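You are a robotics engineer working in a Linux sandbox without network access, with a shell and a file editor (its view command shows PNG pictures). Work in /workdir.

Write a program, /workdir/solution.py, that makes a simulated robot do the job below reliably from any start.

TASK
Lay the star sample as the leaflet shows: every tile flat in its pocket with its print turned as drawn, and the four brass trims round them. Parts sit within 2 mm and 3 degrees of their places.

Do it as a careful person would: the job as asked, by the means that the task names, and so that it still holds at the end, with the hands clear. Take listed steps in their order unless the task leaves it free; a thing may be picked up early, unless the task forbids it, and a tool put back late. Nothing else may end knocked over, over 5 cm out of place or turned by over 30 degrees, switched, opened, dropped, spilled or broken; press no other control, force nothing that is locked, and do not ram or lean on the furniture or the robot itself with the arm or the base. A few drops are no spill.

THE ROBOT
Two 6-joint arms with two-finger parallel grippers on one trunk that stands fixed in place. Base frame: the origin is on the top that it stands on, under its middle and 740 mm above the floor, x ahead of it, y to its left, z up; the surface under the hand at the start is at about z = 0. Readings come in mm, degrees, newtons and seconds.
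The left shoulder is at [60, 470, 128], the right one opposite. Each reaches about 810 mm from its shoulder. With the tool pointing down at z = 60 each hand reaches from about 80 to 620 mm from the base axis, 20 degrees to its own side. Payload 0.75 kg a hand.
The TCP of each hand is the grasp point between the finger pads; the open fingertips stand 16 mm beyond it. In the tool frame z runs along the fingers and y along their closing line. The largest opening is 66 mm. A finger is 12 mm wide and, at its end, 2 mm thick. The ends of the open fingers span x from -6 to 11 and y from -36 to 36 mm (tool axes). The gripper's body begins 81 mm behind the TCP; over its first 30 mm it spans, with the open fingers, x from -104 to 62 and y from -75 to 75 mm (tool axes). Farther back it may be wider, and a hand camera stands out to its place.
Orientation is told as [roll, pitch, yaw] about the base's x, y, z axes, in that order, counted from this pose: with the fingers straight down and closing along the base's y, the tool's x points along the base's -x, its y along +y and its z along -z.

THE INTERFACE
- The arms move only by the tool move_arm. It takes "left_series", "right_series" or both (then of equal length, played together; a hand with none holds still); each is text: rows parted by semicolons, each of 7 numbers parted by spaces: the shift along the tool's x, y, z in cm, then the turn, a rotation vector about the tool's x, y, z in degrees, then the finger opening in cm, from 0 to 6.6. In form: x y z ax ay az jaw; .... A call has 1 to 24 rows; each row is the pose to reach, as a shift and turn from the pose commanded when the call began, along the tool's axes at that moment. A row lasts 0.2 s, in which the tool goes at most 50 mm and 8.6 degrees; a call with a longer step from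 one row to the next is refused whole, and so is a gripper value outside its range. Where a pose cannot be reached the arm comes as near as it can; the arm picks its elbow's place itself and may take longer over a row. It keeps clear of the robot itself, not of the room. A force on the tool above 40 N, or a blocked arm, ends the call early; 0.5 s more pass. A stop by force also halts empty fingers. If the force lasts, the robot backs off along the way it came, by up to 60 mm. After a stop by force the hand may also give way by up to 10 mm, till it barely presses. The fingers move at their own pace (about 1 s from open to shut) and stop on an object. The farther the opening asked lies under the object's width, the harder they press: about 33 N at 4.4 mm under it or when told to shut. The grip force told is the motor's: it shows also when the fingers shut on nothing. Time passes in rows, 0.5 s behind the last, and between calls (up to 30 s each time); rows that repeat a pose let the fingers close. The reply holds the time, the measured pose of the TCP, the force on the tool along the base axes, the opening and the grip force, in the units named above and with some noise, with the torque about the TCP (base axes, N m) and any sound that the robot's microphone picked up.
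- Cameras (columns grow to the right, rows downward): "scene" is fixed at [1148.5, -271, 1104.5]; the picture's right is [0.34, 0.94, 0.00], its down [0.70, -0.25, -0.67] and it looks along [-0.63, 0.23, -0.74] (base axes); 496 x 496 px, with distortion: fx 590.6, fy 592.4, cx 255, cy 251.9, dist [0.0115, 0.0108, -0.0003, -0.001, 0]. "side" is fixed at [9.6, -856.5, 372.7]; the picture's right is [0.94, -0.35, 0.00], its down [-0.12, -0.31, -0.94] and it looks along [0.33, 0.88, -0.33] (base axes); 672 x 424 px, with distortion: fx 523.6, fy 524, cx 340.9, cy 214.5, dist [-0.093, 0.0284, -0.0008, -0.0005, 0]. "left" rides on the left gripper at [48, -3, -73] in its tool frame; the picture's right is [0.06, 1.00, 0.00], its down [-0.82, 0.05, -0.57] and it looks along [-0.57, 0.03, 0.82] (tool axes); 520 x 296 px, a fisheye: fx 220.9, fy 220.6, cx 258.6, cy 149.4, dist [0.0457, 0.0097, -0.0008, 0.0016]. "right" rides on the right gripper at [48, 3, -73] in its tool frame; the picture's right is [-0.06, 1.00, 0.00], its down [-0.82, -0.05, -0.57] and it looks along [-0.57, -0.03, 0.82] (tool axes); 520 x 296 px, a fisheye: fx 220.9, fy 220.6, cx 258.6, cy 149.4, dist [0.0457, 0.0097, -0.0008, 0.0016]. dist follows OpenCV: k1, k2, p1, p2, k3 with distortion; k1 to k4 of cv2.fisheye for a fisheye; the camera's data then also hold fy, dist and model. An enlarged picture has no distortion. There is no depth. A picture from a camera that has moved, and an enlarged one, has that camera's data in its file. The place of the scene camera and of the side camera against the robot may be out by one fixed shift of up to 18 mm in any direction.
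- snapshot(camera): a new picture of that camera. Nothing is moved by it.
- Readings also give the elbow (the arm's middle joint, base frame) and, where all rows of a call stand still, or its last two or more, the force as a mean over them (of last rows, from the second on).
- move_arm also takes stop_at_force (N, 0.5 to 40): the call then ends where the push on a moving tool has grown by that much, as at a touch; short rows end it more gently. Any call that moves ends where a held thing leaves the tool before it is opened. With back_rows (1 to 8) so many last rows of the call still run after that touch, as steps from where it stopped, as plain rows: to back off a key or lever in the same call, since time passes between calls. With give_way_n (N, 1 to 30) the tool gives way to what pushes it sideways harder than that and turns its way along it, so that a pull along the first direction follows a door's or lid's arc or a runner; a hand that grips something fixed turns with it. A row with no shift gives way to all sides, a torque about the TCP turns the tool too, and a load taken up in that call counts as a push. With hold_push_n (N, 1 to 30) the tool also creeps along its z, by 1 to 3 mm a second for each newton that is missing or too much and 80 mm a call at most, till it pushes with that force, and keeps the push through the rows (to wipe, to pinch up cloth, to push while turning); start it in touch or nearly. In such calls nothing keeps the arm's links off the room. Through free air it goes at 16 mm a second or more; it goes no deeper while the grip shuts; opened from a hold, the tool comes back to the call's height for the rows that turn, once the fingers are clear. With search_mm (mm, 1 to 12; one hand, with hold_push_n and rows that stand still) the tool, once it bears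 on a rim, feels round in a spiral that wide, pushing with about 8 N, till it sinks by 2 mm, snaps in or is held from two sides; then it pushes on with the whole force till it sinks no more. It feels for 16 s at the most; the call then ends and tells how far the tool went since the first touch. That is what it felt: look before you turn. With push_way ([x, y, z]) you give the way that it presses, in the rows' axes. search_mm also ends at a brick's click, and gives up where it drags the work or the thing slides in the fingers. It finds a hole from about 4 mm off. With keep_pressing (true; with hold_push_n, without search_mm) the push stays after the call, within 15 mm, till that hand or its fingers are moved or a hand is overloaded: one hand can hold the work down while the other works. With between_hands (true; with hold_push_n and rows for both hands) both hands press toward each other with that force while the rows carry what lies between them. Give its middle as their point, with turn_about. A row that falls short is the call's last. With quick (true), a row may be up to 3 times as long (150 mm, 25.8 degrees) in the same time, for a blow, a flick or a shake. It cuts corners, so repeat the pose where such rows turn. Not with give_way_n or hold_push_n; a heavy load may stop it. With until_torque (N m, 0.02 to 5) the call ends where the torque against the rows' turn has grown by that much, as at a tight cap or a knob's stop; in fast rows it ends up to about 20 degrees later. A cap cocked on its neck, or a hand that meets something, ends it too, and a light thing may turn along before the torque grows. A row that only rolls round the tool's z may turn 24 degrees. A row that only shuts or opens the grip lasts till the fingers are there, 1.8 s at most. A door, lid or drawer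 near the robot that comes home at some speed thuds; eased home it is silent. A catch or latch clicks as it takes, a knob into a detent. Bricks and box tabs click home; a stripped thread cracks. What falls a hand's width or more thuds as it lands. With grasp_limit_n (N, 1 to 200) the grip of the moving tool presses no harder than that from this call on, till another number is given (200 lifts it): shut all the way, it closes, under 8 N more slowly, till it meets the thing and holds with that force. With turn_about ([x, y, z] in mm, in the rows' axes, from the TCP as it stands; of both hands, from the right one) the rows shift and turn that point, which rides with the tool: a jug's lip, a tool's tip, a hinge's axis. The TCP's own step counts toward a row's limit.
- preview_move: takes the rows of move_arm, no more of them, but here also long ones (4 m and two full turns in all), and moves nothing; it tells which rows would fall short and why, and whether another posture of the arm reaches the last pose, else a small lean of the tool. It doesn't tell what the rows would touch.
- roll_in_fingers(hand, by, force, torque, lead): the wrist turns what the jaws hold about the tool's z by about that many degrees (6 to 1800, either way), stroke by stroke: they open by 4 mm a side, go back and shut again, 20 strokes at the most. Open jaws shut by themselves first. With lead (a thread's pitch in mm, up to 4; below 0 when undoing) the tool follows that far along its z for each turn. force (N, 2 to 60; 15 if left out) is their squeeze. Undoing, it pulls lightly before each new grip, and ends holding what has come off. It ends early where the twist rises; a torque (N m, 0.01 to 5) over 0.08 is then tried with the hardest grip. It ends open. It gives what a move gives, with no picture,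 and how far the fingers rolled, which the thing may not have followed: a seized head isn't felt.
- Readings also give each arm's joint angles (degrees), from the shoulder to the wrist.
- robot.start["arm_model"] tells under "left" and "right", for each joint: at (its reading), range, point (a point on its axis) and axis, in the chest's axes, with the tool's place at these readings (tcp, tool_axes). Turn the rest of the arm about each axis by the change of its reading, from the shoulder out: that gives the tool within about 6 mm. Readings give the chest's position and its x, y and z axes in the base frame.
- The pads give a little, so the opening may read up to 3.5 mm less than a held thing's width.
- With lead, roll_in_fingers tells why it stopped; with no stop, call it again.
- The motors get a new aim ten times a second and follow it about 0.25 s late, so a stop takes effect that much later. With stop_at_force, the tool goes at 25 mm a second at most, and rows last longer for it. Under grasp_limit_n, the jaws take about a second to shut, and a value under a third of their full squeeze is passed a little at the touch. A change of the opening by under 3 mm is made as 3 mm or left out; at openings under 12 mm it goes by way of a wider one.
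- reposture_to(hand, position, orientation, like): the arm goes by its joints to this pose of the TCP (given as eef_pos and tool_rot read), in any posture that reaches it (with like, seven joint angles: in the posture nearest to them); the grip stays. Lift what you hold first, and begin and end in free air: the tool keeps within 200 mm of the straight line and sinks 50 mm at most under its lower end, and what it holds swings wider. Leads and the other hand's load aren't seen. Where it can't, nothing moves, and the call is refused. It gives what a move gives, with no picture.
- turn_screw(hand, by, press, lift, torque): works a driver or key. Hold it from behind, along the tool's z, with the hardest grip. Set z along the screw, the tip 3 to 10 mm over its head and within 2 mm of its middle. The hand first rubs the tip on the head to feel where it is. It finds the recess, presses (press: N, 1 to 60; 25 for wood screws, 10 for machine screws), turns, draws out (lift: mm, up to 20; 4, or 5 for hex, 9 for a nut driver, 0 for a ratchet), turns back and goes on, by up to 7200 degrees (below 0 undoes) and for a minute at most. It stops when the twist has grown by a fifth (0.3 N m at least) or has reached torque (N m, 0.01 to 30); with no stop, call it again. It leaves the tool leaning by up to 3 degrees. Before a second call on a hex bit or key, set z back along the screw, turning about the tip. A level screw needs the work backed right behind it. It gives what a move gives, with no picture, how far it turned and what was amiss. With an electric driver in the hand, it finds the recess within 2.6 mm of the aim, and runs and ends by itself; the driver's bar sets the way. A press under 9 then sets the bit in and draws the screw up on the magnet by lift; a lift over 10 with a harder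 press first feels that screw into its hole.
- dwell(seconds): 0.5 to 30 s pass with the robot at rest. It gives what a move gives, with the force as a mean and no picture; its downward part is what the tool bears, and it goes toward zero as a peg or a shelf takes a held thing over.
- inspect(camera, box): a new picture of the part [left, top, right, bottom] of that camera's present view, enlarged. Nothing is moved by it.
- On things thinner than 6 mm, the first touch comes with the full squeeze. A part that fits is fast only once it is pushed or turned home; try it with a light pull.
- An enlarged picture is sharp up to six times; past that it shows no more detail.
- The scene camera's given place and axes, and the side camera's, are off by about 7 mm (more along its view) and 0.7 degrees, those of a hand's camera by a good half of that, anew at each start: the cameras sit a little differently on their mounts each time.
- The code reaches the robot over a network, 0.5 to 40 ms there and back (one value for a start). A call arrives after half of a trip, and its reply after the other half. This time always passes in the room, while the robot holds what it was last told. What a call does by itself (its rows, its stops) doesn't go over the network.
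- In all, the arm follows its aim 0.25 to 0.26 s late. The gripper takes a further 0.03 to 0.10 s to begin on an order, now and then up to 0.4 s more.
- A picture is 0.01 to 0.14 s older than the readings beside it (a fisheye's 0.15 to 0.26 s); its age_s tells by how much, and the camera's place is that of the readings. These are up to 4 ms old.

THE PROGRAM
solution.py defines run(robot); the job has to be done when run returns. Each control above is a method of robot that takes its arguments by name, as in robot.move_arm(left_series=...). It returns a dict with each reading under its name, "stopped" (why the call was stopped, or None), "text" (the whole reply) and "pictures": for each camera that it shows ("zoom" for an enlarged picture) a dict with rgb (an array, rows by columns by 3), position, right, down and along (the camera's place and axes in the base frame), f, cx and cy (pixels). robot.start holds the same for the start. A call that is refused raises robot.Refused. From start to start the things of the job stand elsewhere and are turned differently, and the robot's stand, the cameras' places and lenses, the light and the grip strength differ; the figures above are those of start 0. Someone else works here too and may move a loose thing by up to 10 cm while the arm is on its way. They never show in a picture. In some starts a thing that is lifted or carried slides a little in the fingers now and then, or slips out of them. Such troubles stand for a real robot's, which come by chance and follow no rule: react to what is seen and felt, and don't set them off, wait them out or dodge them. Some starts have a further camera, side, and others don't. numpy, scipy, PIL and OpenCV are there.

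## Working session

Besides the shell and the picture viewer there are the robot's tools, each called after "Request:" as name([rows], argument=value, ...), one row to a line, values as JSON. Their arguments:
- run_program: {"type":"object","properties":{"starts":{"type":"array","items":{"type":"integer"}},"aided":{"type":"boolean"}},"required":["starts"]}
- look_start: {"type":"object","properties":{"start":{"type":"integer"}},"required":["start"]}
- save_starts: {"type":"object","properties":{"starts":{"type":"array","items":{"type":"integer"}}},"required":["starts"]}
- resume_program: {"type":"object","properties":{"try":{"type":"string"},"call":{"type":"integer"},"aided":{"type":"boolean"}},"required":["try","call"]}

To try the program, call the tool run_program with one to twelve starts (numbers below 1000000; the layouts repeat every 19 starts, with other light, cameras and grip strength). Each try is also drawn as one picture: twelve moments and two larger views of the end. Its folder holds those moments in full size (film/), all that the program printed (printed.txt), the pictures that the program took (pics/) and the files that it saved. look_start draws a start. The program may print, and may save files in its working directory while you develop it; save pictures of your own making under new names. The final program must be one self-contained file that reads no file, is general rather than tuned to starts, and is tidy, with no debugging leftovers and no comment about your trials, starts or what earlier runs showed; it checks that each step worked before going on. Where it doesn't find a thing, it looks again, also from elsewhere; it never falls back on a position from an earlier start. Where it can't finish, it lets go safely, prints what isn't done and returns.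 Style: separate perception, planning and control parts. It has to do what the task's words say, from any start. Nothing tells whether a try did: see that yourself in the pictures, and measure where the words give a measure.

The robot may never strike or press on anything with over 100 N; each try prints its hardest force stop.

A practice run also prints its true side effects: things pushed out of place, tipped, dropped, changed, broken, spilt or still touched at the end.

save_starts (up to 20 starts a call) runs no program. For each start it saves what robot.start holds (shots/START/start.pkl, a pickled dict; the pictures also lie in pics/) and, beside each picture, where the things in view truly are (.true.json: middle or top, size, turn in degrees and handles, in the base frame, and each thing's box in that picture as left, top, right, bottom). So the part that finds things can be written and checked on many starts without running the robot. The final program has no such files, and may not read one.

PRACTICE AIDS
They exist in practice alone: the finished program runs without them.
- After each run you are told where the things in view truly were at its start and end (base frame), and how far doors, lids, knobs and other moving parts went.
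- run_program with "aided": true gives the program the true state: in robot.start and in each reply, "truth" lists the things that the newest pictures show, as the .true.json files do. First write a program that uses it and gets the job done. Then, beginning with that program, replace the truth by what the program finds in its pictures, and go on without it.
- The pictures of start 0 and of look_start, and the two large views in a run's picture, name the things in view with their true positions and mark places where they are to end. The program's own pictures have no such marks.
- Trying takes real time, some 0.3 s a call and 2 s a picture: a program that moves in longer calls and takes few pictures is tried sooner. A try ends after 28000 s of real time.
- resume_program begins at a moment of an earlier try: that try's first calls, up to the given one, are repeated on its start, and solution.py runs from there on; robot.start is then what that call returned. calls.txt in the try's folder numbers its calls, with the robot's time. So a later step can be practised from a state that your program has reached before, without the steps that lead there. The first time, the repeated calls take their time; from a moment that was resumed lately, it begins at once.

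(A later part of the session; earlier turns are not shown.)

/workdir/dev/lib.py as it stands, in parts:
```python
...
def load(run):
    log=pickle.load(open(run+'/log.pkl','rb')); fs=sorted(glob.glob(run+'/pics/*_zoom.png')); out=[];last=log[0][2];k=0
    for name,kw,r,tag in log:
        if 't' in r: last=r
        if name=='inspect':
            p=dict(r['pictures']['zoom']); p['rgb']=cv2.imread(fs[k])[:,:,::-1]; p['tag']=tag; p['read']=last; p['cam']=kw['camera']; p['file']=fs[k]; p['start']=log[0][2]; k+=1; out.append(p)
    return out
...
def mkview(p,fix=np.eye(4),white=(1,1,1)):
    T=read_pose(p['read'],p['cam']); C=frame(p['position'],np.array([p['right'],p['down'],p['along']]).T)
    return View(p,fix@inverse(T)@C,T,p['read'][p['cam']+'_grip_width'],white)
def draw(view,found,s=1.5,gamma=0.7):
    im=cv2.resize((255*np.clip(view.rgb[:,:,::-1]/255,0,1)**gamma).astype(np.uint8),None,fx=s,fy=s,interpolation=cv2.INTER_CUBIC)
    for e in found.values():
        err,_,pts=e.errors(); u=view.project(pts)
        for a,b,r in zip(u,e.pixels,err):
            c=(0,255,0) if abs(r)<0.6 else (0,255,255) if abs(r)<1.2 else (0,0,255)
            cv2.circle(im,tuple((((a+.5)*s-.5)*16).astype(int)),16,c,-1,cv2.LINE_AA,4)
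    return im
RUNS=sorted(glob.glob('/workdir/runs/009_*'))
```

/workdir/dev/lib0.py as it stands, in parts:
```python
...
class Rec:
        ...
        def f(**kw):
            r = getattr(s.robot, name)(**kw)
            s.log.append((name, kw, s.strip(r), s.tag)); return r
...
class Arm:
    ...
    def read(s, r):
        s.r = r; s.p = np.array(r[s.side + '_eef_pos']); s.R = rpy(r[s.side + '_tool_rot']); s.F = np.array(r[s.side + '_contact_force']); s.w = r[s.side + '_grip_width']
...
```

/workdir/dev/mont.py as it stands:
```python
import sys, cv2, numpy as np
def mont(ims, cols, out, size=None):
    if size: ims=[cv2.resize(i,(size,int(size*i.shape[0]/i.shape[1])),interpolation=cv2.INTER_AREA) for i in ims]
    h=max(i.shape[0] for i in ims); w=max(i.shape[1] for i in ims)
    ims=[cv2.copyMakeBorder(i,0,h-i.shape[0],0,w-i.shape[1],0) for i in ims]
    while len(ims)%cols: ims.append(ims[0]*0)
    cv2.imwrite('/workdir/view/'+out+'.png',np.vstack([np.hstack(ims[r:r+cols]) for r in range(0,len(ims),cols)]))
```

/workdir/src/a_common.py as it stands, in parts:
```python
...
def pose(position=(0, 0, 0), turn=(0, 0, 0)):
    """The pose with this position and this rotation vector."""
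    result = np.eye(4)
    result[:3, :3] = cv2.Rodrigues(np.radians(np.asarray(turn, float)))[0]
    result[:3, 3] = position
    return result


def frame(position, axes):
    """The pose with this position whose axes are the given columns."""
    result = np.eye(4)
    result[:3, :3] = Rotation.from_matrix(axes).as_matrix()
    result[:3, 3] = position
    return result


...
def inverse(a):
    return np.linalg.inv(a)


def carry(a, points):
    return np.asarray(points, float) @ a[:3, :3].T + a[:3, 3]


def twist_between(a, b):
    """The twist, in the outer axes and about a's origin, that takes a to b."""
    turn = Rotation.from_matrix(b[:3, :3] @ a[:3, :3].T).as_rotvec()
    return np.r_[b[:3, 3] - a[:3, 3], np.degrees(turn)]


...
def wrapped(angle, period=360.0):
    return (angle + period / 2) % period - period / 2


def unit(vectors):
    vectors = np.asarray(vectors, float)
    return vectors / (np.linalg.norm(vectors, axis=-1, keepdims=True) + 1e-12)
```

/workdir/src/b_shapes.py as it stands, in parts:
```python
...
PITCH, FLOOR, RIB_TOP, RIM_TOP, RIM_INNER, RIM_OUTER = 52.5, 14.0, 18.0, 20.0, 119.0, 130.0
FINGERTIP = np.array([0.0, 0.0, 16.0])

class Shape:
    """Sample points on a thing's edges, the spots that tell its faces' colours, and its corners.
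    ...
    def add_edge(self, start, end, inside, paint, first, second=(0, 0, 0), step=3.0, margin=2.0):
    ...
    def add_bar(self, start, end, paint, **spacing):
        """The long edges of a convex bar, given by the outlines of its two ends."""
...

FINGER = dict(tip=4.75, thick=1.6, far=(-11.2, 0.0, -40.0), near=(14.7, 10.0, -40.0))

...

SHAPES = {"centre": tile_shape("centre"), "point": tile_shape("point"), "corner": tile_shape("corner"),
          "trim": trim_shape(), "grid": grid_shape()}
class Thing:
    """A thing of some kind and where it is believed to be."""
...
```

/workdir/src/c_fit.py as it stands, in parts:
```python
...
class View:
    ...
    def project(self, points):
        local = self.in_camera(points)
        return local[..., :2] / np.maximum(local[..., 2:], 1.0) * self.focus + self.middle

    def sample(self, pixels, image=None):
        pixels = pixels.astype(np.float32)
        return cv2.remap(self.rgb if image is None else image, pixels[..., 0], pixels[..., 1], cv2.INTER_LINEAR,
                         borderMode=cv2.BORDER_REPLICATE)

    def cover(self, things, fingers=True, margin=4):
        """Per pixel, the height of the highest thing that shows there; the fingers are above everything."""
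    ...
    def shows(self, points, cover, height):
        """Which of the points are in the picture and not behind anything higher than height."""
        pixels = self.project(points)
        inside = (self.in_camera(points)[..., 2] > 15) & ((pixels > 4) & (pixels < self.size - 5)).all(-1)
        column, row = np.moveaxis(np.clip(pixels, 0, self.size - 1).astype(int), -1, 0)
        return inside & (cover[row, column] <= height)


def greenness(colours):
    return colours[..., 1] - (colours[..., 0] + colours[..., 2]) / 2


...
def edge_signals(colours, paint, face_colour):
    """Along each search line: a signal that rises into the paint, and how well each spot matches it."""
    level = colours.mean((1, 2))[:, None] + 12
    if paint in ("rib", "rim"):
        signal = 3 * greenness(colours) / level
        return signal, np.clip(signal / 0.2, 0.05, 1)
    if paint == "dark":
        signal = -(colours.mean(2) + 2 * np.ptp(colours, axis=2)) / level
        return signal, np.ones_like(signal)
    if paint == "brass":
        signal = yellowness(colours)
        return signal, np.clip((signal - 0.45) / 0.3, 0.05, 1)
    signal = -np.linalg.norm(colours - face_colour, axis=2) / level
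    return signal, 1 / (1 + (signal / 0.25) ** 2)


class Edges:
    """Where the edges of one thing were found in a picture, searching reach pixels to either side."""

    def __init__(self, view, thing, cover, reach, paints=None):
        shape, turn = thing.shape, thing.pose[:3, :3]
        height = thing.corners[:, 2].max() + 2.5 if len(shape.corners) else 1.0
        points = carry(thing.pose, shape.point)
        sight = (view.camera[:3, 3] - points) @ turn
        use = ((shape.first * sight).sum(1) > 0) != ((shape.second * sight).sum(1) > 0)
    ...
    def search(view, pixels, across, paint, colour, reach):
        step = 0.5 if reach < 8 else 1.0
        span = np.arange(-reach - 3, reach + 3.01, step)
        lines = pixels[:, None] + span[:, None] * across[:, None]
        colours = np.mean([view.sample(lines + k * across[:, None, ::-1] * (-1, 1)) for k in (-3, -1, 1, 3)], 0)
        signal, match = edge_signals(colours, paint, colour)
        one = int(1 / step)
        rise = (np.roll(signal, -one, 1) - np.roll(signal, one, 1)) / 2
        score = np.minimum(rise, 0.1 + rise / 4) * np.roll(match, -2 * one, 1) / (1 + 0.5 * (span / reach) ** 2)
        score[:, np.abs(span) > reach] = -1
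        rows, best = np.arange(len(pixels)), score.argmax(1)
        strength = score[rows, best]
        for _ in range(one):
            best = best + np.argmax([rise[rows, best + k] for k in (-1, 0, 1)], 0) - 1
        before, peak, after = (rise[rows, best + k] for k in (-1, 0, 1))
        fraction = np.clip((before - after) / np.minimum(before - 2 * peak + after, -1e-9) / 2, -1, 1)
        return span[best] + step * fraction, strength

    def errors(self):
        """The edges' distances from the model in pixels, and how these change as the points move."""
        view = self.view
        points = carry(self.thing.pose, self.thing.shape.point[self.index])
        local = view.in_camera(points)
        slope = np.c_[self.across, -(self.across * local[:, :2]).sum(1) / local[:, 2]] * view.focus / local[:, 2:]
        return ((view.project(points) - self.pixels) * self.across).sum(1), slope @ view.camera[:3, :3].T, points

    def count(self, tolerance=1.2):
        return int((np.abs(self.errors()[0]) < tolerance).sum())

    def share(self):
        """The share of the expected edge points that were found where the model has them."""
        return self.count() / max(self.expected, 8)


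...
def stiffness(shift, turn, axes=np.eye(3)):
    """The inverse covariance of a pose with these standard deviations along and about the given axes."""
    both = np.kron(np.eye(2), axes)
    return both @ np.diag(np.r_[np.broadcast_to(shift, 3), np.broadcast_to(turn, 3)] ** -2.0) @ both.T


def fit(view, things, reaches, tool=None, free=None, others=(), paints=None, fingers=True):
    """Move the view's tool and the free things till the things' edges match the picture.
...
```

View /workdir/view/f1.png

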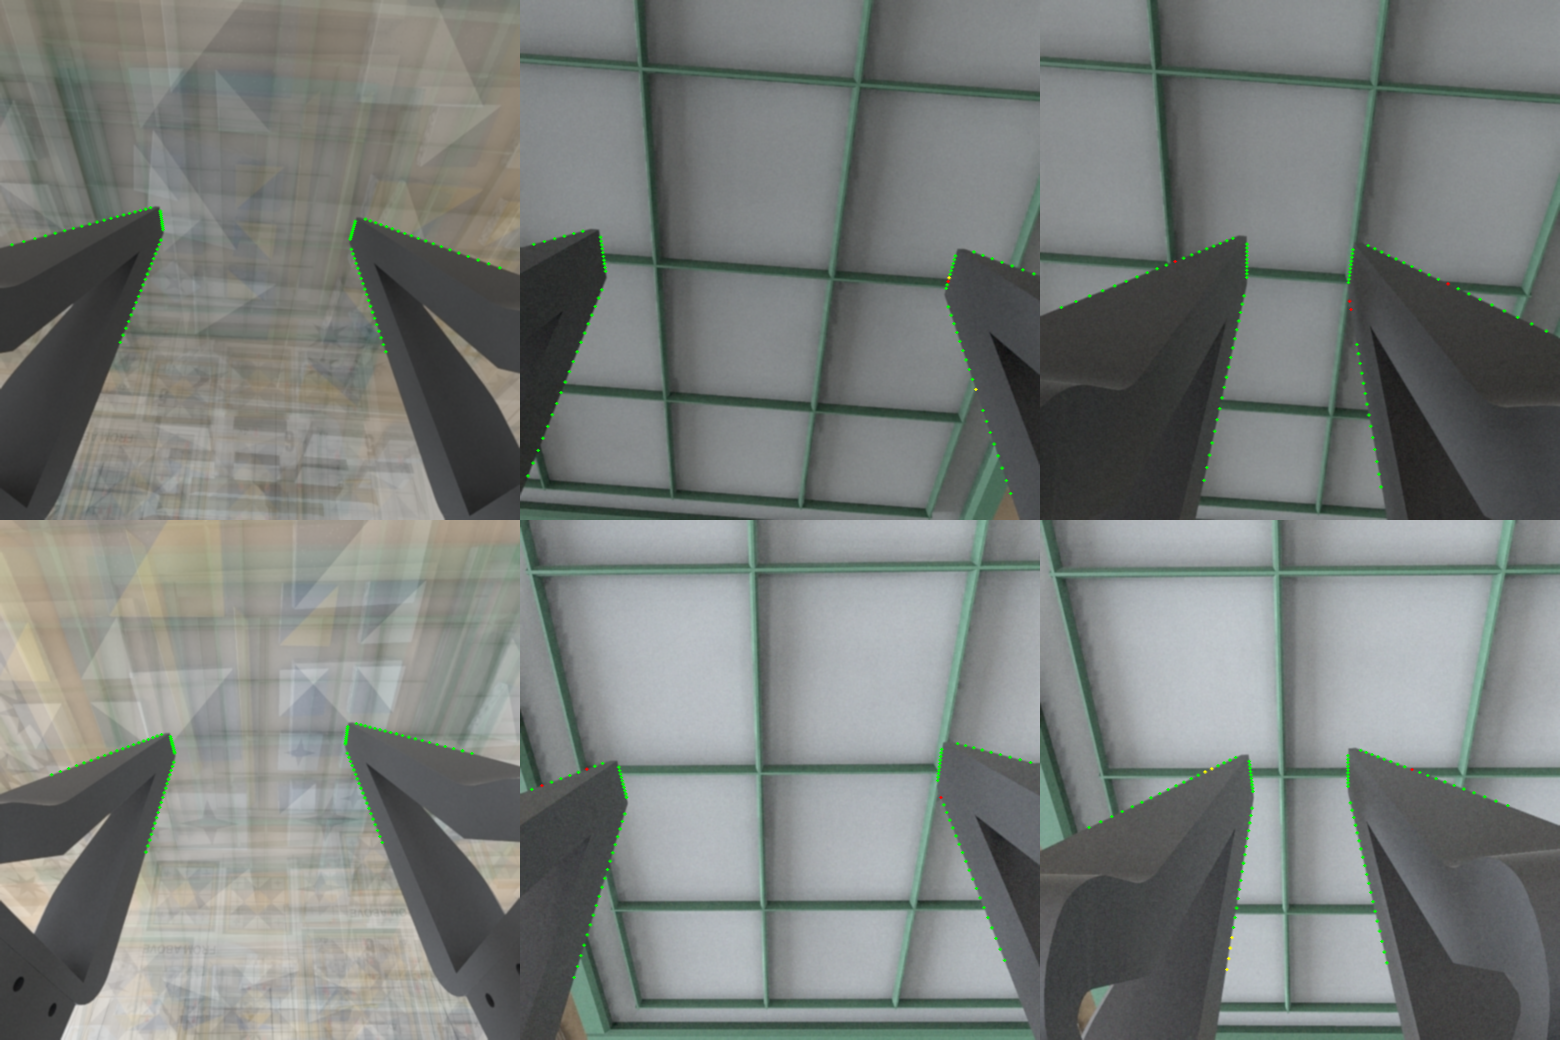

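```bash
cd /workdir/src && python - <<'E'
s=open('b_shapes.py').read()
a=s.index('FINGER = dict'); b=s.index('SHAPES = {')
s=s[:a]+'''def finger_points(opening, sign, points):
    """Points on one finger, given from the middle of its inner end, in the tool's axes."""
    return FINGERTIP + (np.array(points, float) + (0, opening / 2, 0)) * (1, sign, 1)


def finger_shape(opening):
    """The outline of both fingers' ends as the hand's camera sees them."""
    shape = Shape()
    for sign in (1, -1):
        near, far, far_up, back, back_up, inside = finger_points(
            opening, sign, [(5, 0, 0), (-5, 0, 0), (-19, 3.8, -40), (5, 1.6, 0), (13.1, 19.2, -40), (0, 5, -20)])
        shape.add_edge(near, far, inside, "dark", (0, 0, -1), step=0.7, margin=1.5)
        shape.add_edge(far, far_up, inside, "dark", (0, 0, -1), step=2.0, margin=3.0)
        shape.add_edge(back, back_up, inside, "dark", (0, 0, -1), step=2.0)
    return shape


def finger_corners(opening):
    """The corners of a convex solid round each finger."""
    solid = [(5, 0, 0), (-5, 0, 0), (5, 2, 0), (-5, 2, 0), (-32, 7, -76), (-32, 30, -76), (18, 7, -62), (18, 30, -62)]
    return [finger_points(opening, sign, solid) for sign in (1, -1)]


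'''+s[b:]
s=s.replace("FINGERTIP = np.array([0.0, 0.0, 16.0])","FINGERTIP = np.array([2.7, 0.0, 16.0])")
open('b_shapes.py','w').write(s)
s=open('c_fit.py').read()
s=s.replace("return colours[..., 1] - (colours[..., 0] + colours[..., 2]) / 2","return colours[..., 1] - colours[..., 0]")
s=s.replace("signal = 3 * greenness(colours) / level\n        return signal, np.clip(signal / 0.2, 0.05, 1)","signal = 2 * greenness(colours) / level\n        return signal, np.clip((2 * colours[..., 1] - 2 * colours[..., ::2].max(2)) / level / 0.2, 0.05, 1)")
open('c_fit.py','w').write(s)
E
cat > d_find.py <<'E'
# ======================================================================================================
# Perception: finding things in a picture
# ======================================================================================================

class Plan:
    """A picture redrawn as the plan of one level: rows run along the base's x, columns along its y."""

    def __init__(self, view, level, middle, half, step, others=()):
        self.step = step
        ticks = np.arange(-half, half + step / 2, step)
        self.points = np.stack(np.meshgrid(middle[0] + ticks, middle[1] + ticks, [level], indexing="ij"), -1)[:, :, 0]
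        self.rgb = view.sample(view.project(self.points))
        self.seen = view.shows(self.points, view.cover(others), level + 2.5)

    def stencil(self, half, yaw):
        """The coordinates, in axes turned by yaw, of the cells of a square patch."""
        ticks = np.arange(-int(half / self.step), int(half / self.step) + 1) * self.step
        x, y = np.meshgrid(ticks, ticks, indexing="ij")
        c, s = np.cos(np.radians(yaw)), np.sin(np.radians(yaw))
        return c * x + s * y, c * y - s * x

    def summed(self, values, kernel):
        return cv2.filter2D((values * self.seen).astype(np.float32), -1, kernel.astype(np.float32),
                            borderType=cv2.BORDER_CONSTANT)

    def peaks(self, score, least, apart):
        """The cells where score is at least least and the highest within apart, the best first."""
        size = 2 * int(apart / self.step) + 1
        cells = np.argwhere((score >= least) & (score == cv2.dilate(score, np.ones((size, size), np.uint8))))
        return sorted(map(tuple, cells), key=lambda cell: -score[cell])


def find_grid(view, middle=(300.0, 0.0)):
    """The rough pose of the grid's green rim in a picture from high above, or None."""
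    plan = Plan(view, RIM_TOP, middle, 300.0, 3.0)
    green = (plan.rgb[..., 1] - plan.rgb[..., ::2].max(2)) / (plan.rgb.mean(2) + 12) > 0.1
    yaws, scores = np.arange(-44.0, 45.0, 2.0), []
    for yaw in yaws:
        x, y = plan.stencil(200.0, yaw)
        ring = np.exp(-0.5 * ((np.maximum(abs(x), abs(y)) - (RIM_INNER + RIM_OUTER) / 2) / 9.0) ** 2)
        scores.append(plan.summed(green, ring / ring.sum()))
    turn, row, column = np.unravel_index(np.argmax(scores), np.shape(scores))
    if scores[turn][row, column] < 0.12:
        return None
    return pose((*plan.points[row, column, :2], 0.0), (0, 0, yaws[turn]))


def fit_fingers(view):
    """How the camera's mount has to be corrected for the fingers to show where they do, or None."""
    view.tool = np.eye(4)
    fingers = Thing("fingers", np.eye(4), finger_shape(view.opening))
    found = fit(view, [fingers], (30, 20, 10, 5, 3), free={fingers: (np.eye(4), stiffness(5.0, 0.3))}, fingers=False)
    return inverse(fingers.pose) if found[fingers].share() > 0.8 else None


E
cat > e_kin.py <<'E'
# ======================================================================================================
# Planning: the arms' kinematics
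# ======================================================================================================

class Chain:
    """Where an arm's six joints put its tool, and back."""

    JOINTS = [0, 1, 3, 4, 5, 6]

    def __init__(self, start, side):
        model, chest = start["arm_model"][side], np.array(start["chest position"], float)
        self.rest, self.range, axes, points = (np.array(model[key], float)[self.JOINTS]
                                               for key in ("at", "range", "axis", "point"))
        self.axes, self.points = unit(axes), points + chest
        self.tool = frame(model["tcp"] + chest, np.array(model["tool_axes"]).T)

    def forward(self, joints):
        """The tool's pose, and its twist for a degree of each joint."""
        link, axes, points = np.eye(4), [], []
        for axis, point, angle in zip(self.axes, self.points, joints - self.rest):
            axes.append(link[:3, :3] @ axis)
            points.append(carry(link, point))
            turn = pose(turn=axis * angle)
            turn[:3, 3] = point - turn[:3, :3] @ point
            link = link @ turn
        tool = link @ self.tool
        return tool, np.vstack([np.radians(np.cross(axes, tool[:3, 3] - np.array(points))).T, np.transpose(axes)])

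    def place(self, joints):
        return self.forward(joints)[0]

    def solve(self, target, joints):
        """The joint angles near these that reach target, or None."""
        joints = np.array(joints, float)
        for _ in range(40):
            tool, slope = self.forward(joints)
            miss = twist_between(tool, target)
            if np.abs(miss).max() < 1e-3:
                return joints
            step = np.linalg.solve(slope.T @ slope + 1e-4 * np.eye(6), slope.T @ miss)
            joints += step * min(1.0, 20 / np.abs(step).max())
        return None


E
cd ../dev && cat > g1.py <<'E'
from lib import *
import json
OUT=[];ims=[]
for run in RUNS:
    K=run.split('start')[1]; tr=json.load(open(f'/workdir/shots/{K}/pics/000_scene.true.json'))['things'][0]
    G=pose((*tr['centre'][:2],0),(0,0,wrapped(tr['yaw'],90)))
    ps=load(run)
    for side in ('left','right'):
        w=[p for p in ps if abs(p['f']-286)<15 and p['cam']==side]; m=dict(w[0]); m['rgb']=np.mean([p['rgb'] for p in w],0)
        fix=fit_fingers(mkview(m)); ch=Chain(ps[0]['start'],side)
        off=None
        for p in w:
            if p['tag'] not in('gridhi','grid'): continue
            v=mkview(p,fix); T0=v.tool.copy(); q=ch.solve(T0,np.array(p['read'][side+'_joint angles'])[Chain.JOINTS]); g=Thing('grid',G.copy()); t0=time.time()
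            if off is None:
                G0=find_grid(v); v.tool=G@inverse(G0)@v.tool
                fit(v,[g],(20,14,10,6),tool=stiffness(30,5),paints=['rim']); f=fit(v,[g],(5,3,2),tool=stiffness(30,5))
                ims.append(draw(v,f,0.75))
            else:
                v.tool=ch.place(q+off); pred=v.tool.copy()
                fit(v,[g],(30,20,12,8,5),tool=stiffness(10,2)); f=fit(v,[g],(3,2),tool=stiffness(10,2))
            o=ch.solve(v.tool,q)-q
            if off is None: off=o
            print(K,side,p['tag'],'tw',twist_between(T0,v.tool).round(1),'off',o,'n',f[g].count(),'%.2f'%f[g].share())
            OUT.append(dict(K=K,side=side,q=q,T=v.tool,T0=T0,share=f[g].share(),fix=fix,ch=ch.__dict__,tag=p['tag'],file=p['file']))
pickle.dump(OUT,open('g1.pkl','wb')); mont(ims,4,'g1')
E
time python g1.py
```

```text
1 left gridhi tw [ 6.4  3.3 -1.8  3.8 -2.6  1.2] off [ 0.76  1.99 -2.64 -3.89  3.24  1.37] n 574 0.65
1 left grid tw [ 6.6  5.  -1.1  3.4 -1.5 -0. ] off [ 0.24  1.42 -2.13 -3.03  2.98  0.89] n 364 0.78
1 left grid tw [ 6.3  4.7 -1.5  3.8 -1.6 -0.3] off [ 0.42  1.61 -2.3  -3.35  3.23  1.1 ] n 451 0.75
1 left grid tw [ 6.6  5.  -1.3  3.8 -1.8 -0.3] off [ 0.46  1.53 -2.19 -3.56  3.14  1.2 ] n 313 0.79
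1 left grid tw [ 4.4  5.3 -5.6  3.4 -1.5 -0.6] off [ 0.26  1.26 -1.8  -3.24  3.01  1.01] n 501 0.82
1 right gridhi tw [-1.2  0.2 -5.6  0.7  0.  -0.5] off [ 0.02 -0.7   2.16  0.32 -2.08  0.54] n 702 0.82
1 right grid tw [-0.1  0.1 -2.6  0.4  0.4 -0.7] off [-0.21  0.01  0.5   0.57 -0.7   0.32] n 393 0.84
1 right grid tw [ 0.2 -0.8 -2.9  0.5  0.1 -0.8] off [-0.2  -0.17  0.88  0.33 -1.09  0.45] n 592 0.95
1 right grid tw [ 1.1  0.  -3.4  0.7  0.1 -0.9] off [-0.3  -0.04  0.75  0.45 -1.27  0.41] n 269 0.81
1 right grid tw [ 1.8 -0.2 -3.3  0.4  0.3 -0.8] off [-0.27  0.09  0.59  0.43 -0.99  0.3 ] n 500 0.86
13 left gridhi tw [ 1.2  5.4 -1.1  0.2  2.1  0.4] off [-1.21 -0.26  0.63  1.88  0.67 -0.63] n 687 0.89
13 left grid tw [ 1.3  5.1  0.5 -0.2  2.4  1.1] off [-1.32 -0.11  0.12  2.29  0.99 -0.79] n 313 0.79
13 left grid tw [ 1.   4.7  0.1 -0.2  2.6  1.2] off [-1.39  0.08 -0.1   2.46  1.18 -0.93] n 345 0.78
13 left grid tw [ 1.5  5.   0.6 -0.1  2.6  1.2] off [-1.41  0.11 -0.26  2.34  1.41 -0.92] n 519 0.92
13 left grid tw [ 3.2  6.4  1.7 -0.1  2.4  0.6] off [-1.39 -0.47  0.52  2.68  1.1  -1.38] n 472 0.90
13 right gridhi tw [ 5.8 -1.6 -4.9 -3.  -3.2  1.4] off [ 1.04  1.3  -0.96 -4.18  1.2  -0.88] n 420 0.74
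13 right grid tw [ 4.2 -1.9 -3.4 -3.2 -2.8  3.1] off [ 1.06  1.24 -1.34 -4.07  1.54 -1.02] n 173 0.71
13 right grid tw [ 4.9 -1.8 -3.5 -3.5 -2.6  3.2] off [ 1.09  1.53 -1.74 -4.21  1.97 -0.9 ] n 526 0.80
13 right grid tw [ 5.  -1.1 -3.1 -3.9 -2.9  3.3] off [ 1.3   1.72 -2.12 -4.66  2.3  -0.61] n 282 0.79
13 right grid tw [ 1.1 -0.8 -6.5 -3.1 -3.7  3.2] off [ 1.2   1.34 -1.65 -4.66  1.79 -0.52] n 398 0.86
14 left gridhi tw [-5.1  0.9 -1.7 -1.7  1.8 -2.9] off [-0.49 -1.38  2.48  2.39 -1.92 -3.21] n 564 0.63
14 left grid tw [-2.1  0.4  0.2 -2.   2.3 -1.8] off [-1.06 -0.69  1.17  3.22 -1.03 -3.73] n 407 0.80
14 left grid tw [-1.3  0.3  0.1 -1.8  2.3 -1.7] off [-1.11 -0.4   0.71  3.09 -0.61 -3.79] n 434 0.72
14 left grid tw [-0.6 -0.   0.2 -1.9  2.1 -1.7] off [-1.08 -0.42  0.71  2.89 -0.81 -3.7 ] n 290 0.84
14 left grid tw [ 0.7  1.8  2.  -1.5  1.1 -1.5] off [-0.95 -0.75  1.29  2.94 -0.96 -3.73] n 479 0.85
14 right gridhi tw [-1.4 -1.6 -3.5  0.2  0.6  1.3] off [-0.17 -0.51  1.45  0.6  -0.89 -1.4 ] n 523 0.61
14 right grid tw [ 0.9 -2.4 -1.5  0.4  1.4  0.9] off [-0.8  -0.02  0.33  1.44  0.01 -2.1 ] n 370 0.79
14 right grid tw [-0.4 -3.  -1.6  0.4  1.6  0.7] off [-0.78 -0.12  0.54  1.58  0.   -2.01] n 572 0.90
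14 right grid tw [ 0.9 -3.8 -1.8  0.3  1.3  0.7] off [-0.86 -0.13  0.58  1.33 -0.04 -1.97] n 281 0.80
14 right grid tw [ 3.7 -3.4 -1.7  0.1  0.5  0.7] off [-0.79 -0.06  0.47  1.04 -0.02 -1.91] n 433 0.74
16 left gridhi tw [-2.   1.2  0.4 -1.6  2.8  3. ] off [-1.24 -0.79  1.2   3.25 -0.84  1.99] n 632 0.80
16 left grid tw [-1.6  0.6  0.4 -2.2  2.5  3.9] off [-1.18 -0.78  1.31  3.41 -1.23  1.72] n 395 0.84
16 left grid tw [-1.7 -0.3  1.  -1.7  2.2  4.1] off [-0.99 -0.43  0.57  3.01 -0.51  2.06] n 467 0.73
16 left grid tw [-1.4 -0.4  0.9 -1.8  2.   4.1] off [-0.95 -0.52  0.72  2.81 -0.79  2.18] n 221 0.81
16 left grid tw [ 1.   1.6  2.9 -1.8  3.   3.9] off [-0.98 -0.94  1.53  3.1  -1.32  1.84] n 367 0.83
16 right gridhi tw [ 2.9 -2.3 -4.3 -0.4  2.1 -0.2] off [-1.17  0.69 -0.24  1.71  0.78 -0.75] n 532 0.60
16 right grid tw [ 1.3 -4.2 -3.3 -0.1  1.5 -1. ] off [-0.89  0.14  0.42  1.33  0.24 -0.28] n 493 0.89
16 right grid tw [ 1.7 -3.9 -3.1 -0.1  1.7 -1.1] off [-1.01  0.35  0.05  1.47  0.53 -0.38] n 453 0.96
16 right grid tw [ 1.7 -2.9 -3.3 -0.5  1.4 -1.2] off [-0.79  0.65 -0.42  1.08  0.89  0.06] n 274 0.84
16 right grid tw [ 3.  -4.2 -4.2 -0.4  1.2 -1. ] off [-0.74  0.2   0.39  0.94  0.3   0.07] n 429 0.82
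17 left gridhi tw [-1.3 -6.7 -2.5 -0.4 -3.7  0.5] off [ 1.88 -0.16  0.81 -3.37 -2.33  2.03] n 650 0.92
17 left grid tw [-2.4 -8.3 -1.4  0.  -3.6 -0.9] off [ 1.97  0.17  0.06 -3.33 -1.82  1.94] n 271 0.83
17 left grid tw [-2.3 -7.7 -1.7  0.2 -3.4 -1.1] off [ 1.97  0.2   0.07 -3.26 -1.7   1.92] n 584 0.88
17 left grid tw [-1.2 -7.2 -1.3  0.3 -3.4 -1.1] off [ 1.86  0.24 -0.07 -3.34 -1.53  1.85] n 330 0.84
17 left grid tw [-4.8 -7.3 -1.  -0.1 -3.2 -0.8] off [ 1.82  0.23 -0.12 -3.65 -1.67  1.95] n 538 0.91
17 right gridhi tw [-5.1  5.2 -2.6  1.5 -1.3  1. ] off [ 1.1  -0.92  1.94 -0.65 -2.87  0.09] n 715 0.88
17 right grid tw [-4.2  6.6 -0.7  1.2 -1.1  1.3] off [ 0.94 -0.31  0.68 -0.41 -1.93 -0.2 ] n 312 0.81
17 right grid tw [-2.9  6.  -0.6  1.4 -1.3  1.3] off [ 0.84 -0.44  0.87 -0.48 -2.23 -0.32] n 424 0.96
17 right grid tw [-2.3  6.9 -0.9  1.5 -1.2  1.3] off [ 0.78 -0.3   0.68 -0.32 -2.29 -0.39] n 435 0.89
17 right grid tw [-3.9  6.9  1.1  1.5 -1.2  1.1] off [ 0.77 -0.11  0.33 -0.23 -2.   -0.58] n 425 0.88
4 left gridhi tw [ 0.4 -1.7 -2.6  0.9 -1.9  2.1] off [ 0.94  0.48 -0.21 -2.15 -0.08  2.82] n 572 0.75
4 left grid tw [ 0.8 -0.5 -2.3  0.6 -1.5  1.4] off [ 0.6   0.19  0.17 -1.7  -0.49  2.49] n 334 0.80
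4 left grid tw [ 1.4 -0.8 -2.5  0.6 -1.3  1.3] off [ 0.49  0.38 -0.11 -1.5  -0.32  2.32] n 545 0.79
4 left grid tw [ 1.5 -0.8 -2.1  0.8 -1.5  1.3] off [ 0.59  0.41 -0.25 -1.76 -0.14  2.49] n 216 0.81
4 left grid tw [-0.4  0.1 -3.9  1.  -1.   1.3] off [ 0.68  0.35 -0.05 -2.21 -0.1   2.73] n 371 0.85
4 right gridhi tw [ 2.5 -5.5 -6.6 -1.   0.   0.8] off [-0.39 -0.39  1.88 -0.36 -0.57 -1.26] n 685 0.76
4 right grid tw [ 2.4 -4.4 -4.2 -1.5  0.3  0.8] off [-0.29  0.74 -0.42 -0.51  1.15 -1.01] n 451 0.86
4 right grid tw [ 3.4 -3.8 -3.9 -1.6  0.2  0.8] off [-0.3   0.96 -0.8  -0.71  1.35 -0.93] n 442 0.95
4 right grid tw [ 2.5 -2.5 -4.  -1.7 -0.2  0.9] off [ 0.01  0.99 -0.83 -1.07  1.2  -0.52] n 271 0.80
4 right grid tw [ 1.8 -4.  -7.1 -1.4 -0.6  1. ] off [-0.05  0.49  0.26 -0.96  0.33 -0.75] n 382 0.79
8 left gridhi tw [-0.6 -3.4 -3.5 -0.6 -1.2 -0.7] off [ 0.6  -0.28  1.12 -0.88 -1.88 -0.18] n 763 0.84
8 left grid tw [-0.5 -2.7 -1.8 -0.8 -1.  -0.9] off [ 0.38 -0.28  0.85 -0.5  -1.71 -0.4 ] n 405 0.86
8 left grid tw [ 0.8 -2.9 -2.  -0.3 -0.8 -0.9] off [ 0.3   0.24  0.   -0.53 -0.9  -0.47] n 542 0.94
8 left grid tw [ 0.8 -3.4 -1.9 -0.1 -1.3 -1. ] off [ 0.56  0.26 -0.03 -1.13 -0.98 -0.08] n 306 0.87
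8 left grid tw [-1.5 -2.2 -1.4 -0.5 -1.4 -0.7] off [ 0.59 -0.22  0.8  -1.08 -1.63 -0.06] n 522 0.88
8 right gridhi tw [ 1.6 -7.4 -2.3 -0.1  1.7 -1.3] off [-1.18 -0.89  1.84  1.49 -0.16  0.23] n 742 0.88
8 right grid tw [ 2.2 -5.  -0.1 -0.5  2.2 -1.6] off [-1.17  0.39 -0.64  1.69  1.74  0.03] n 412 0.86
8 right grid tw [ 1.8 -5.6 -0.3 -0.6  1.9 -1.7] off [-1.11  0.27 -0.37  1.43  1.59  0.16] n 613 0.94
8 right grid tw [ 2.4 -5.6 -0.6 -0.3  1.9 -1.8] off [-1.2   0.18 -0.16  1.51  1.22  0.12] n 332 0.86
8 right grid tw [ 5.1 -5.3 -1.1 -0.5  2.2 -1.4] off [-1.29  0.24 -0.29  1.87  1.43 -0.22] n 533 0.87
9 left gridhi tw [ -1.4 -15.3  -4.6  -0.3  -6.2   0.8] off [ 3.29  1.08 -0.54 -5.81 -2.89  3.65] n 635 0.71
9 left grid tw [ -3.4 -13.4  -2.8  -0.2  -6.2  -1. ] off [ 3.23  0.14  0.58 -5.78 -3.57  3.94] n 401 0.79
9 left grid tw [ -2.5 -13.   -3.   -0.6  -5.6  -1.4] off [ 2.96  0.06  0.7  -5.08 -3.79  3.37] n 309 0.73
9 left grid tw [ -1.7 -13.   -2.8  -0.   -5.3  -1.4] off [ 2.86  0.47 -0.07 -4.96 -2.86  3.16] n 312 0.86
9 left grid tw [ -7.6 -12.5  -2.9  -0.   -5.   -0.9] off [ 2.97  0.79 -0.63 -6.06 -2.39  3.78] n 382 0.85
9 right gridhi tw [ 1.4 -0.6  3.4  1.5  1.7  3.1] off [-1.13 -0.49  0.13  2.18 -0.33 -3.97] n 502 0.63
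9 right grid tw [-1.8  1.6  2.   1.9  0.8  2.9] off [-0.44 -0.86  1.09  1.82 -1.44 -3.87] n 338 0.78
9 right grid tw [-1.2  1.1  1.7  1.5  1.1  2.8] off [-0.5  -0.51  0.52  1.74 -0.71 -3.88] n 556 0.80
9 right grid tw [-0.4  1.8  2.5  1.1  0.5  2.8] off [-0.27 -0.37  0.11  1.06 -0.44 -3.38] n 190 0.76
9 right grid tw [-0.2  1.8  4.3  1.4 -0.7  2.5] off [-0.17 -0.67  0.65  1.07 -1.16 -3.4 ] n 388 0.80
real	0m6.563s
user	0m6.586s
sys	0m0.124s
```

```bash
cd /workdir/dev && cat > g2.py <<'E'
from lib import *
import json
OUT=pickle.load(open('g1.pkl','rb')); V=[]
for run in RUNS:
    K=run.split('start')[1]; tr=json.load(open(f'/workdir/shots/{K}/pics/000_scene.true.json'))['things'][0]
    G=pose((*tr['centre'][:2],0),(0,0,wrapped(tr['yaw'],90))); ps={p['file']:p for p in load(run)}
    for o in OUT:
        if o['K']==K and o['tag']=='grid':
            v=mkview(ps[o['file']],o['fix']); v.tool=inverse(G)@o['T']; V.append(v)
def shape(d):
    P,wb,wt,zt,fl,ri,zc,ch,zo=d
    s=Shape(); rib=[(-wb,fl),(-wt,zt),(wt,zt),(wb,fl)]; rim=[(ri,fl),(ri,zc),(ri+ch,20),(130,20),(130,zo)]
    for order in ([0,1,2],[1,0,2]):
        for line,cell in itertools.product(range(-2,3),range(-2,2)):
            s.add_bar(*[np.array([(line*P+u,v*P,z) for u,z in rib])[:,order] for v in (cell,cell+1)],'rib',step=5.,margin=7.)
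        for sign in (1,-1): s.add_bar(*[np.array([(sign*u,v,z) for u,z in rim])[:,order] for v in (-112,112)],'rim',step=5.)
    return s
d=np.array([52.5,1.05,.3,18,14,119,17.5,2.5,13])
for it in range(5):
    sh=shape(d); dP=[(shape(d+0.01*np.eye(9)[k]).point-sh.point)/0.01 for k in range(9)]
    H=np.eye(9)*1.0; b=np.zeros(9); E=[];F=[]
    for v in V:
        g=Thing('grid',np.eye(4),sh); f=fit(v,[g],(4,3),tool=stiffness(10,2)); e=f[g]; err,sl,pts=e.errors(); F.append(f)
        A=-np.c_[sl,np.radians(np.cross(pts-v.tool[:3,3],sl))]; B=np.array([(sl*x[e.index]).sum(1) for x in dP]).T
        w=1/(1+(err/1.0)**2)**2; A*=w[:,None]**.5; B*=w[:,None]**.5; r=err*w**.5
        Q,_=np.linalg.qr(A); B-=Q@(Q.T@B); H+=B.T@B; b-=B.T@r; E.append(err)
    d=d+np.linalg.solve(H,b); print(d, np.median(abs(np.concatenate(E))), np.mean([list(f.values())[0].share() for f in F]))
print(np.sqrt(np.diag(np.linalg.inv(H))))
mont([draw(V[k],F[k],1.5) for k in (0,1,18,27)],2,'g2')
E
time python g2.py
```

```text
[ 53.     1.     0.49  17.65  14.05 120.11  17.77   2.5   13.09] 0.29517544338607515 0.8353879046530783
[ 52.99   0.95   0.57  17.81  14.29 120.08  18.15   2.5   15.45] 0.22997564562349193 0.9429850098952898
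[ 52.99   0.92   0.61  17.85  14.36 120.09  18.38   2.5   16.16] 0.2167999123148585 0.9472642794499042
[ 52.98   0.9    0.63  17.86  14.37 120.1   18.5    2.5   16.45] 0.21397665755298215 0.9488829331336943
[ 52.98   0.89   0.65  17.85  14.36 120.12  18.59   2.5   16.56] 0.21243342091749845 0.9494602454521095
[0.01 0.01 0.01 0.04 0.03 0.02 0.21 1.   0.32]
real	0m5.071s
user	0m5.074s
sys	0m0.196s
```

View /workdir/view/g2.png

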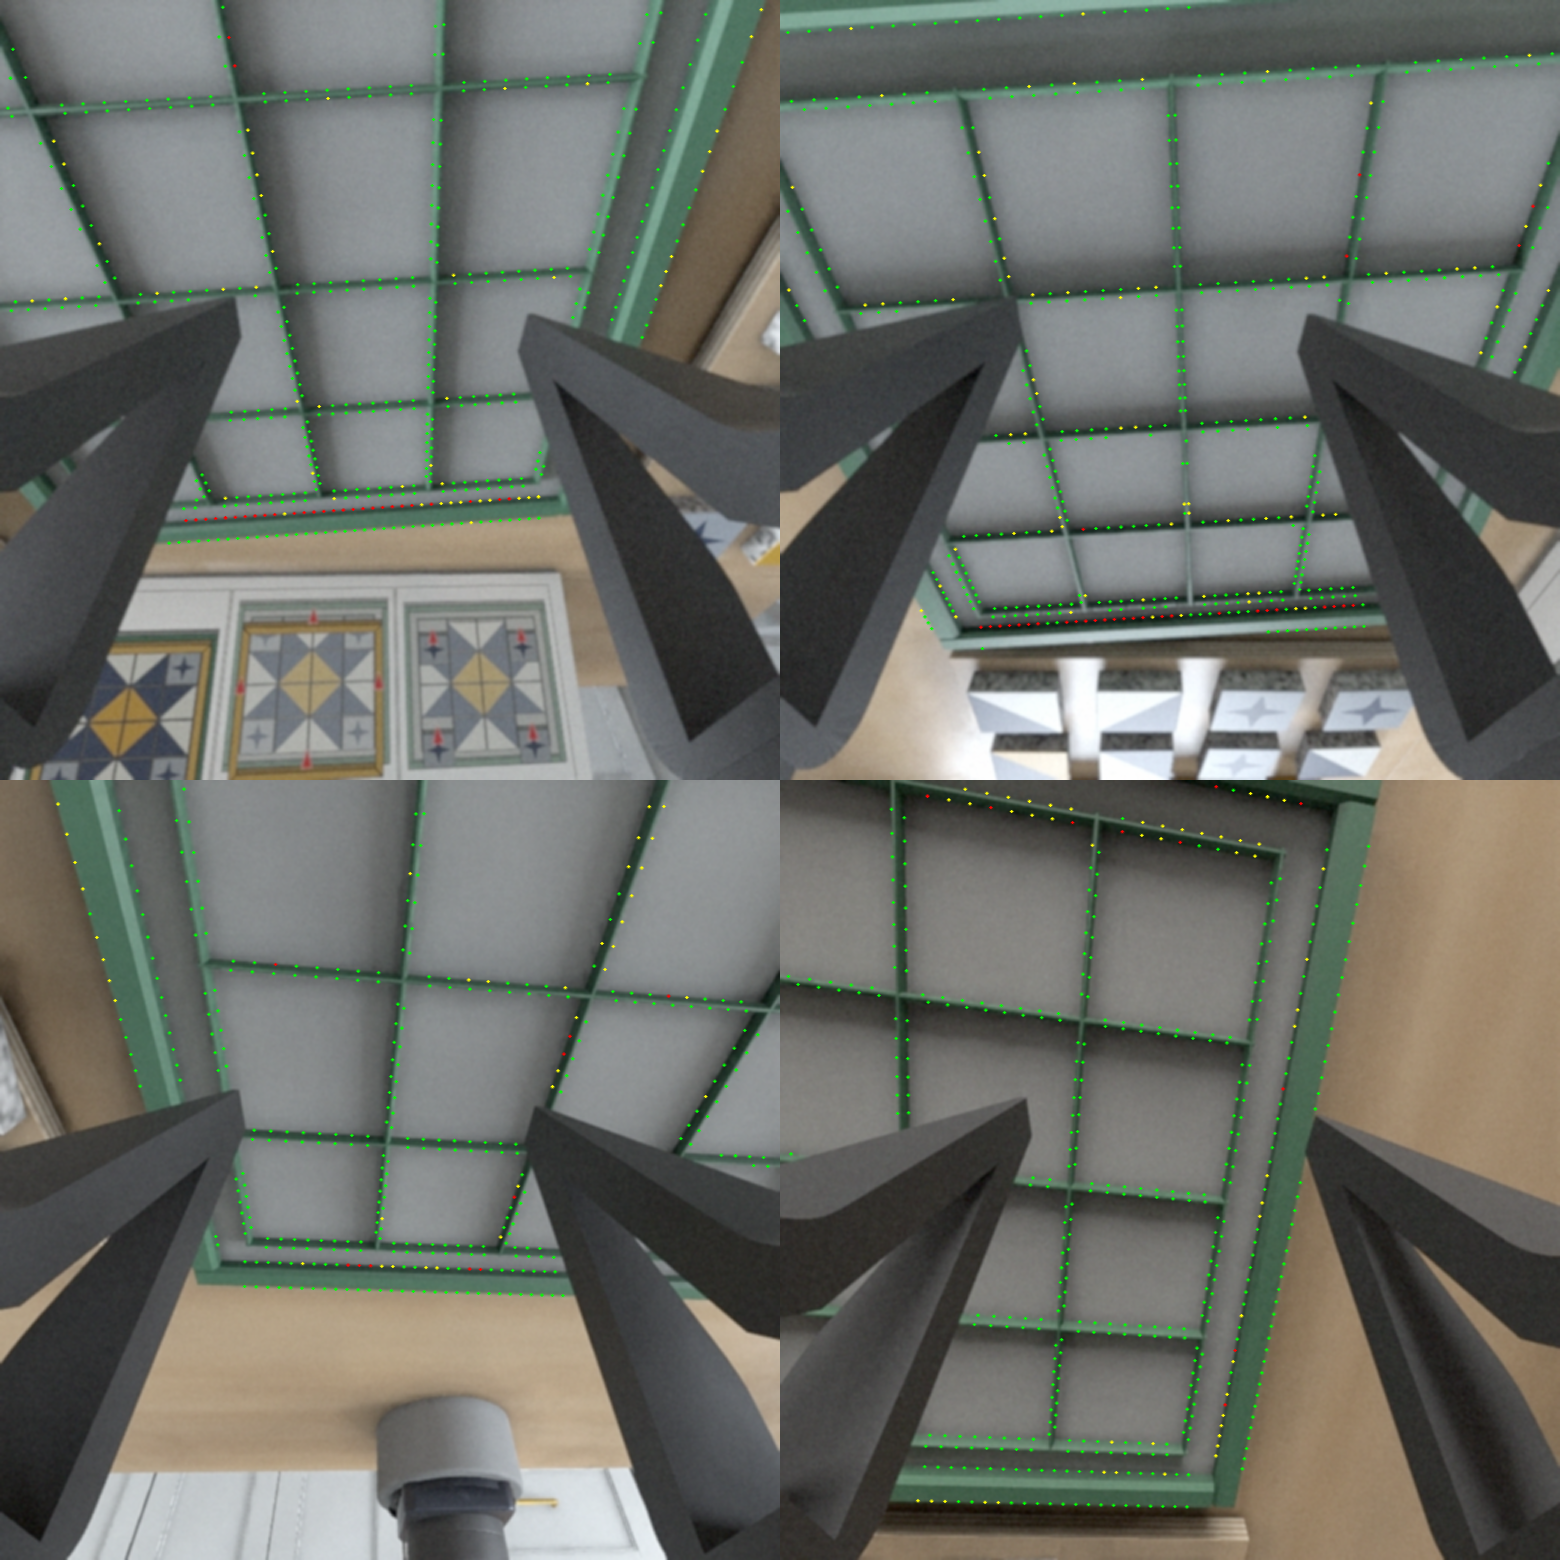

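```bash
cd /workdir/dev && python - <<'E'
s=open('/workdir/src/c_fit.py').read()
old=s[s.index("        for _ in range(one):\n"):s.index("        fraction = np.clip")]
new='''        change = np.linalg.norm(np.roll(colours, -one, 1) - np.roll(colours, one, 1), axis=2)
        for _ in range(CLIMB * one // 2):
            best = best + np.argmax([change[rows, best + k] for k in (-1, 0, 1)], 0) - 1
        before, peak, after = (change[rows, best + k] for k in (-1, 0, 1))
'''
s=s.replace(old,new).replace("class Edges:","CLIMB = 3\n\n\nclass Edges:")
open('/workdir/src/c_fit.py','w').write(s)
E
sed -i 's/d=np.array(\[52.5.*/d=np.array([53,1.0,.5,18,14,120,18,2.,14])/' g2.py; python g2.py; sed -i 's/CLIMB = 3/CLIMB = 2/' ../src/c_fit.py; python g2.py | tail -2
```

```text
[ 53.02   1.02   0.39  17.61  13.88 120.07  18.21   2.    14.92] 0.3314132775242807 0.8204285296939204
[ 53.03   1.04   0.2   17.59  13.87 120.07  18.14   2.    14.94] 0.2586798549542601 0.867798339916511
[ 53.03   1.06   0.01  17.72  13.88 120.06  18.1    2.    14.97] 0.2182904597800041 0.8751532631666772
[ 53.02   1.06  -0.06  17.79  13.9  120.04  18.18   2.    15.16] 0.19765854577846517 0.8747283836759527
[ 53.02   1.07  -0.09  17.81  13.91 120.04  18.26   2.    15.27] 0.19425187674512795 0.8741047598808509
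[0.01 0.01 0.02 0.04 0.03 0.02 0.23 1.   0.36]
[ 53.02   1.05  -0.06  17.8   13.9  120.05  18.1    2.    15.67] 0.19217333192670918 0.8907965358320658
[0.01 0.01 0.02 0.04 0.03 0.02 0.23 1.   0.36]
```

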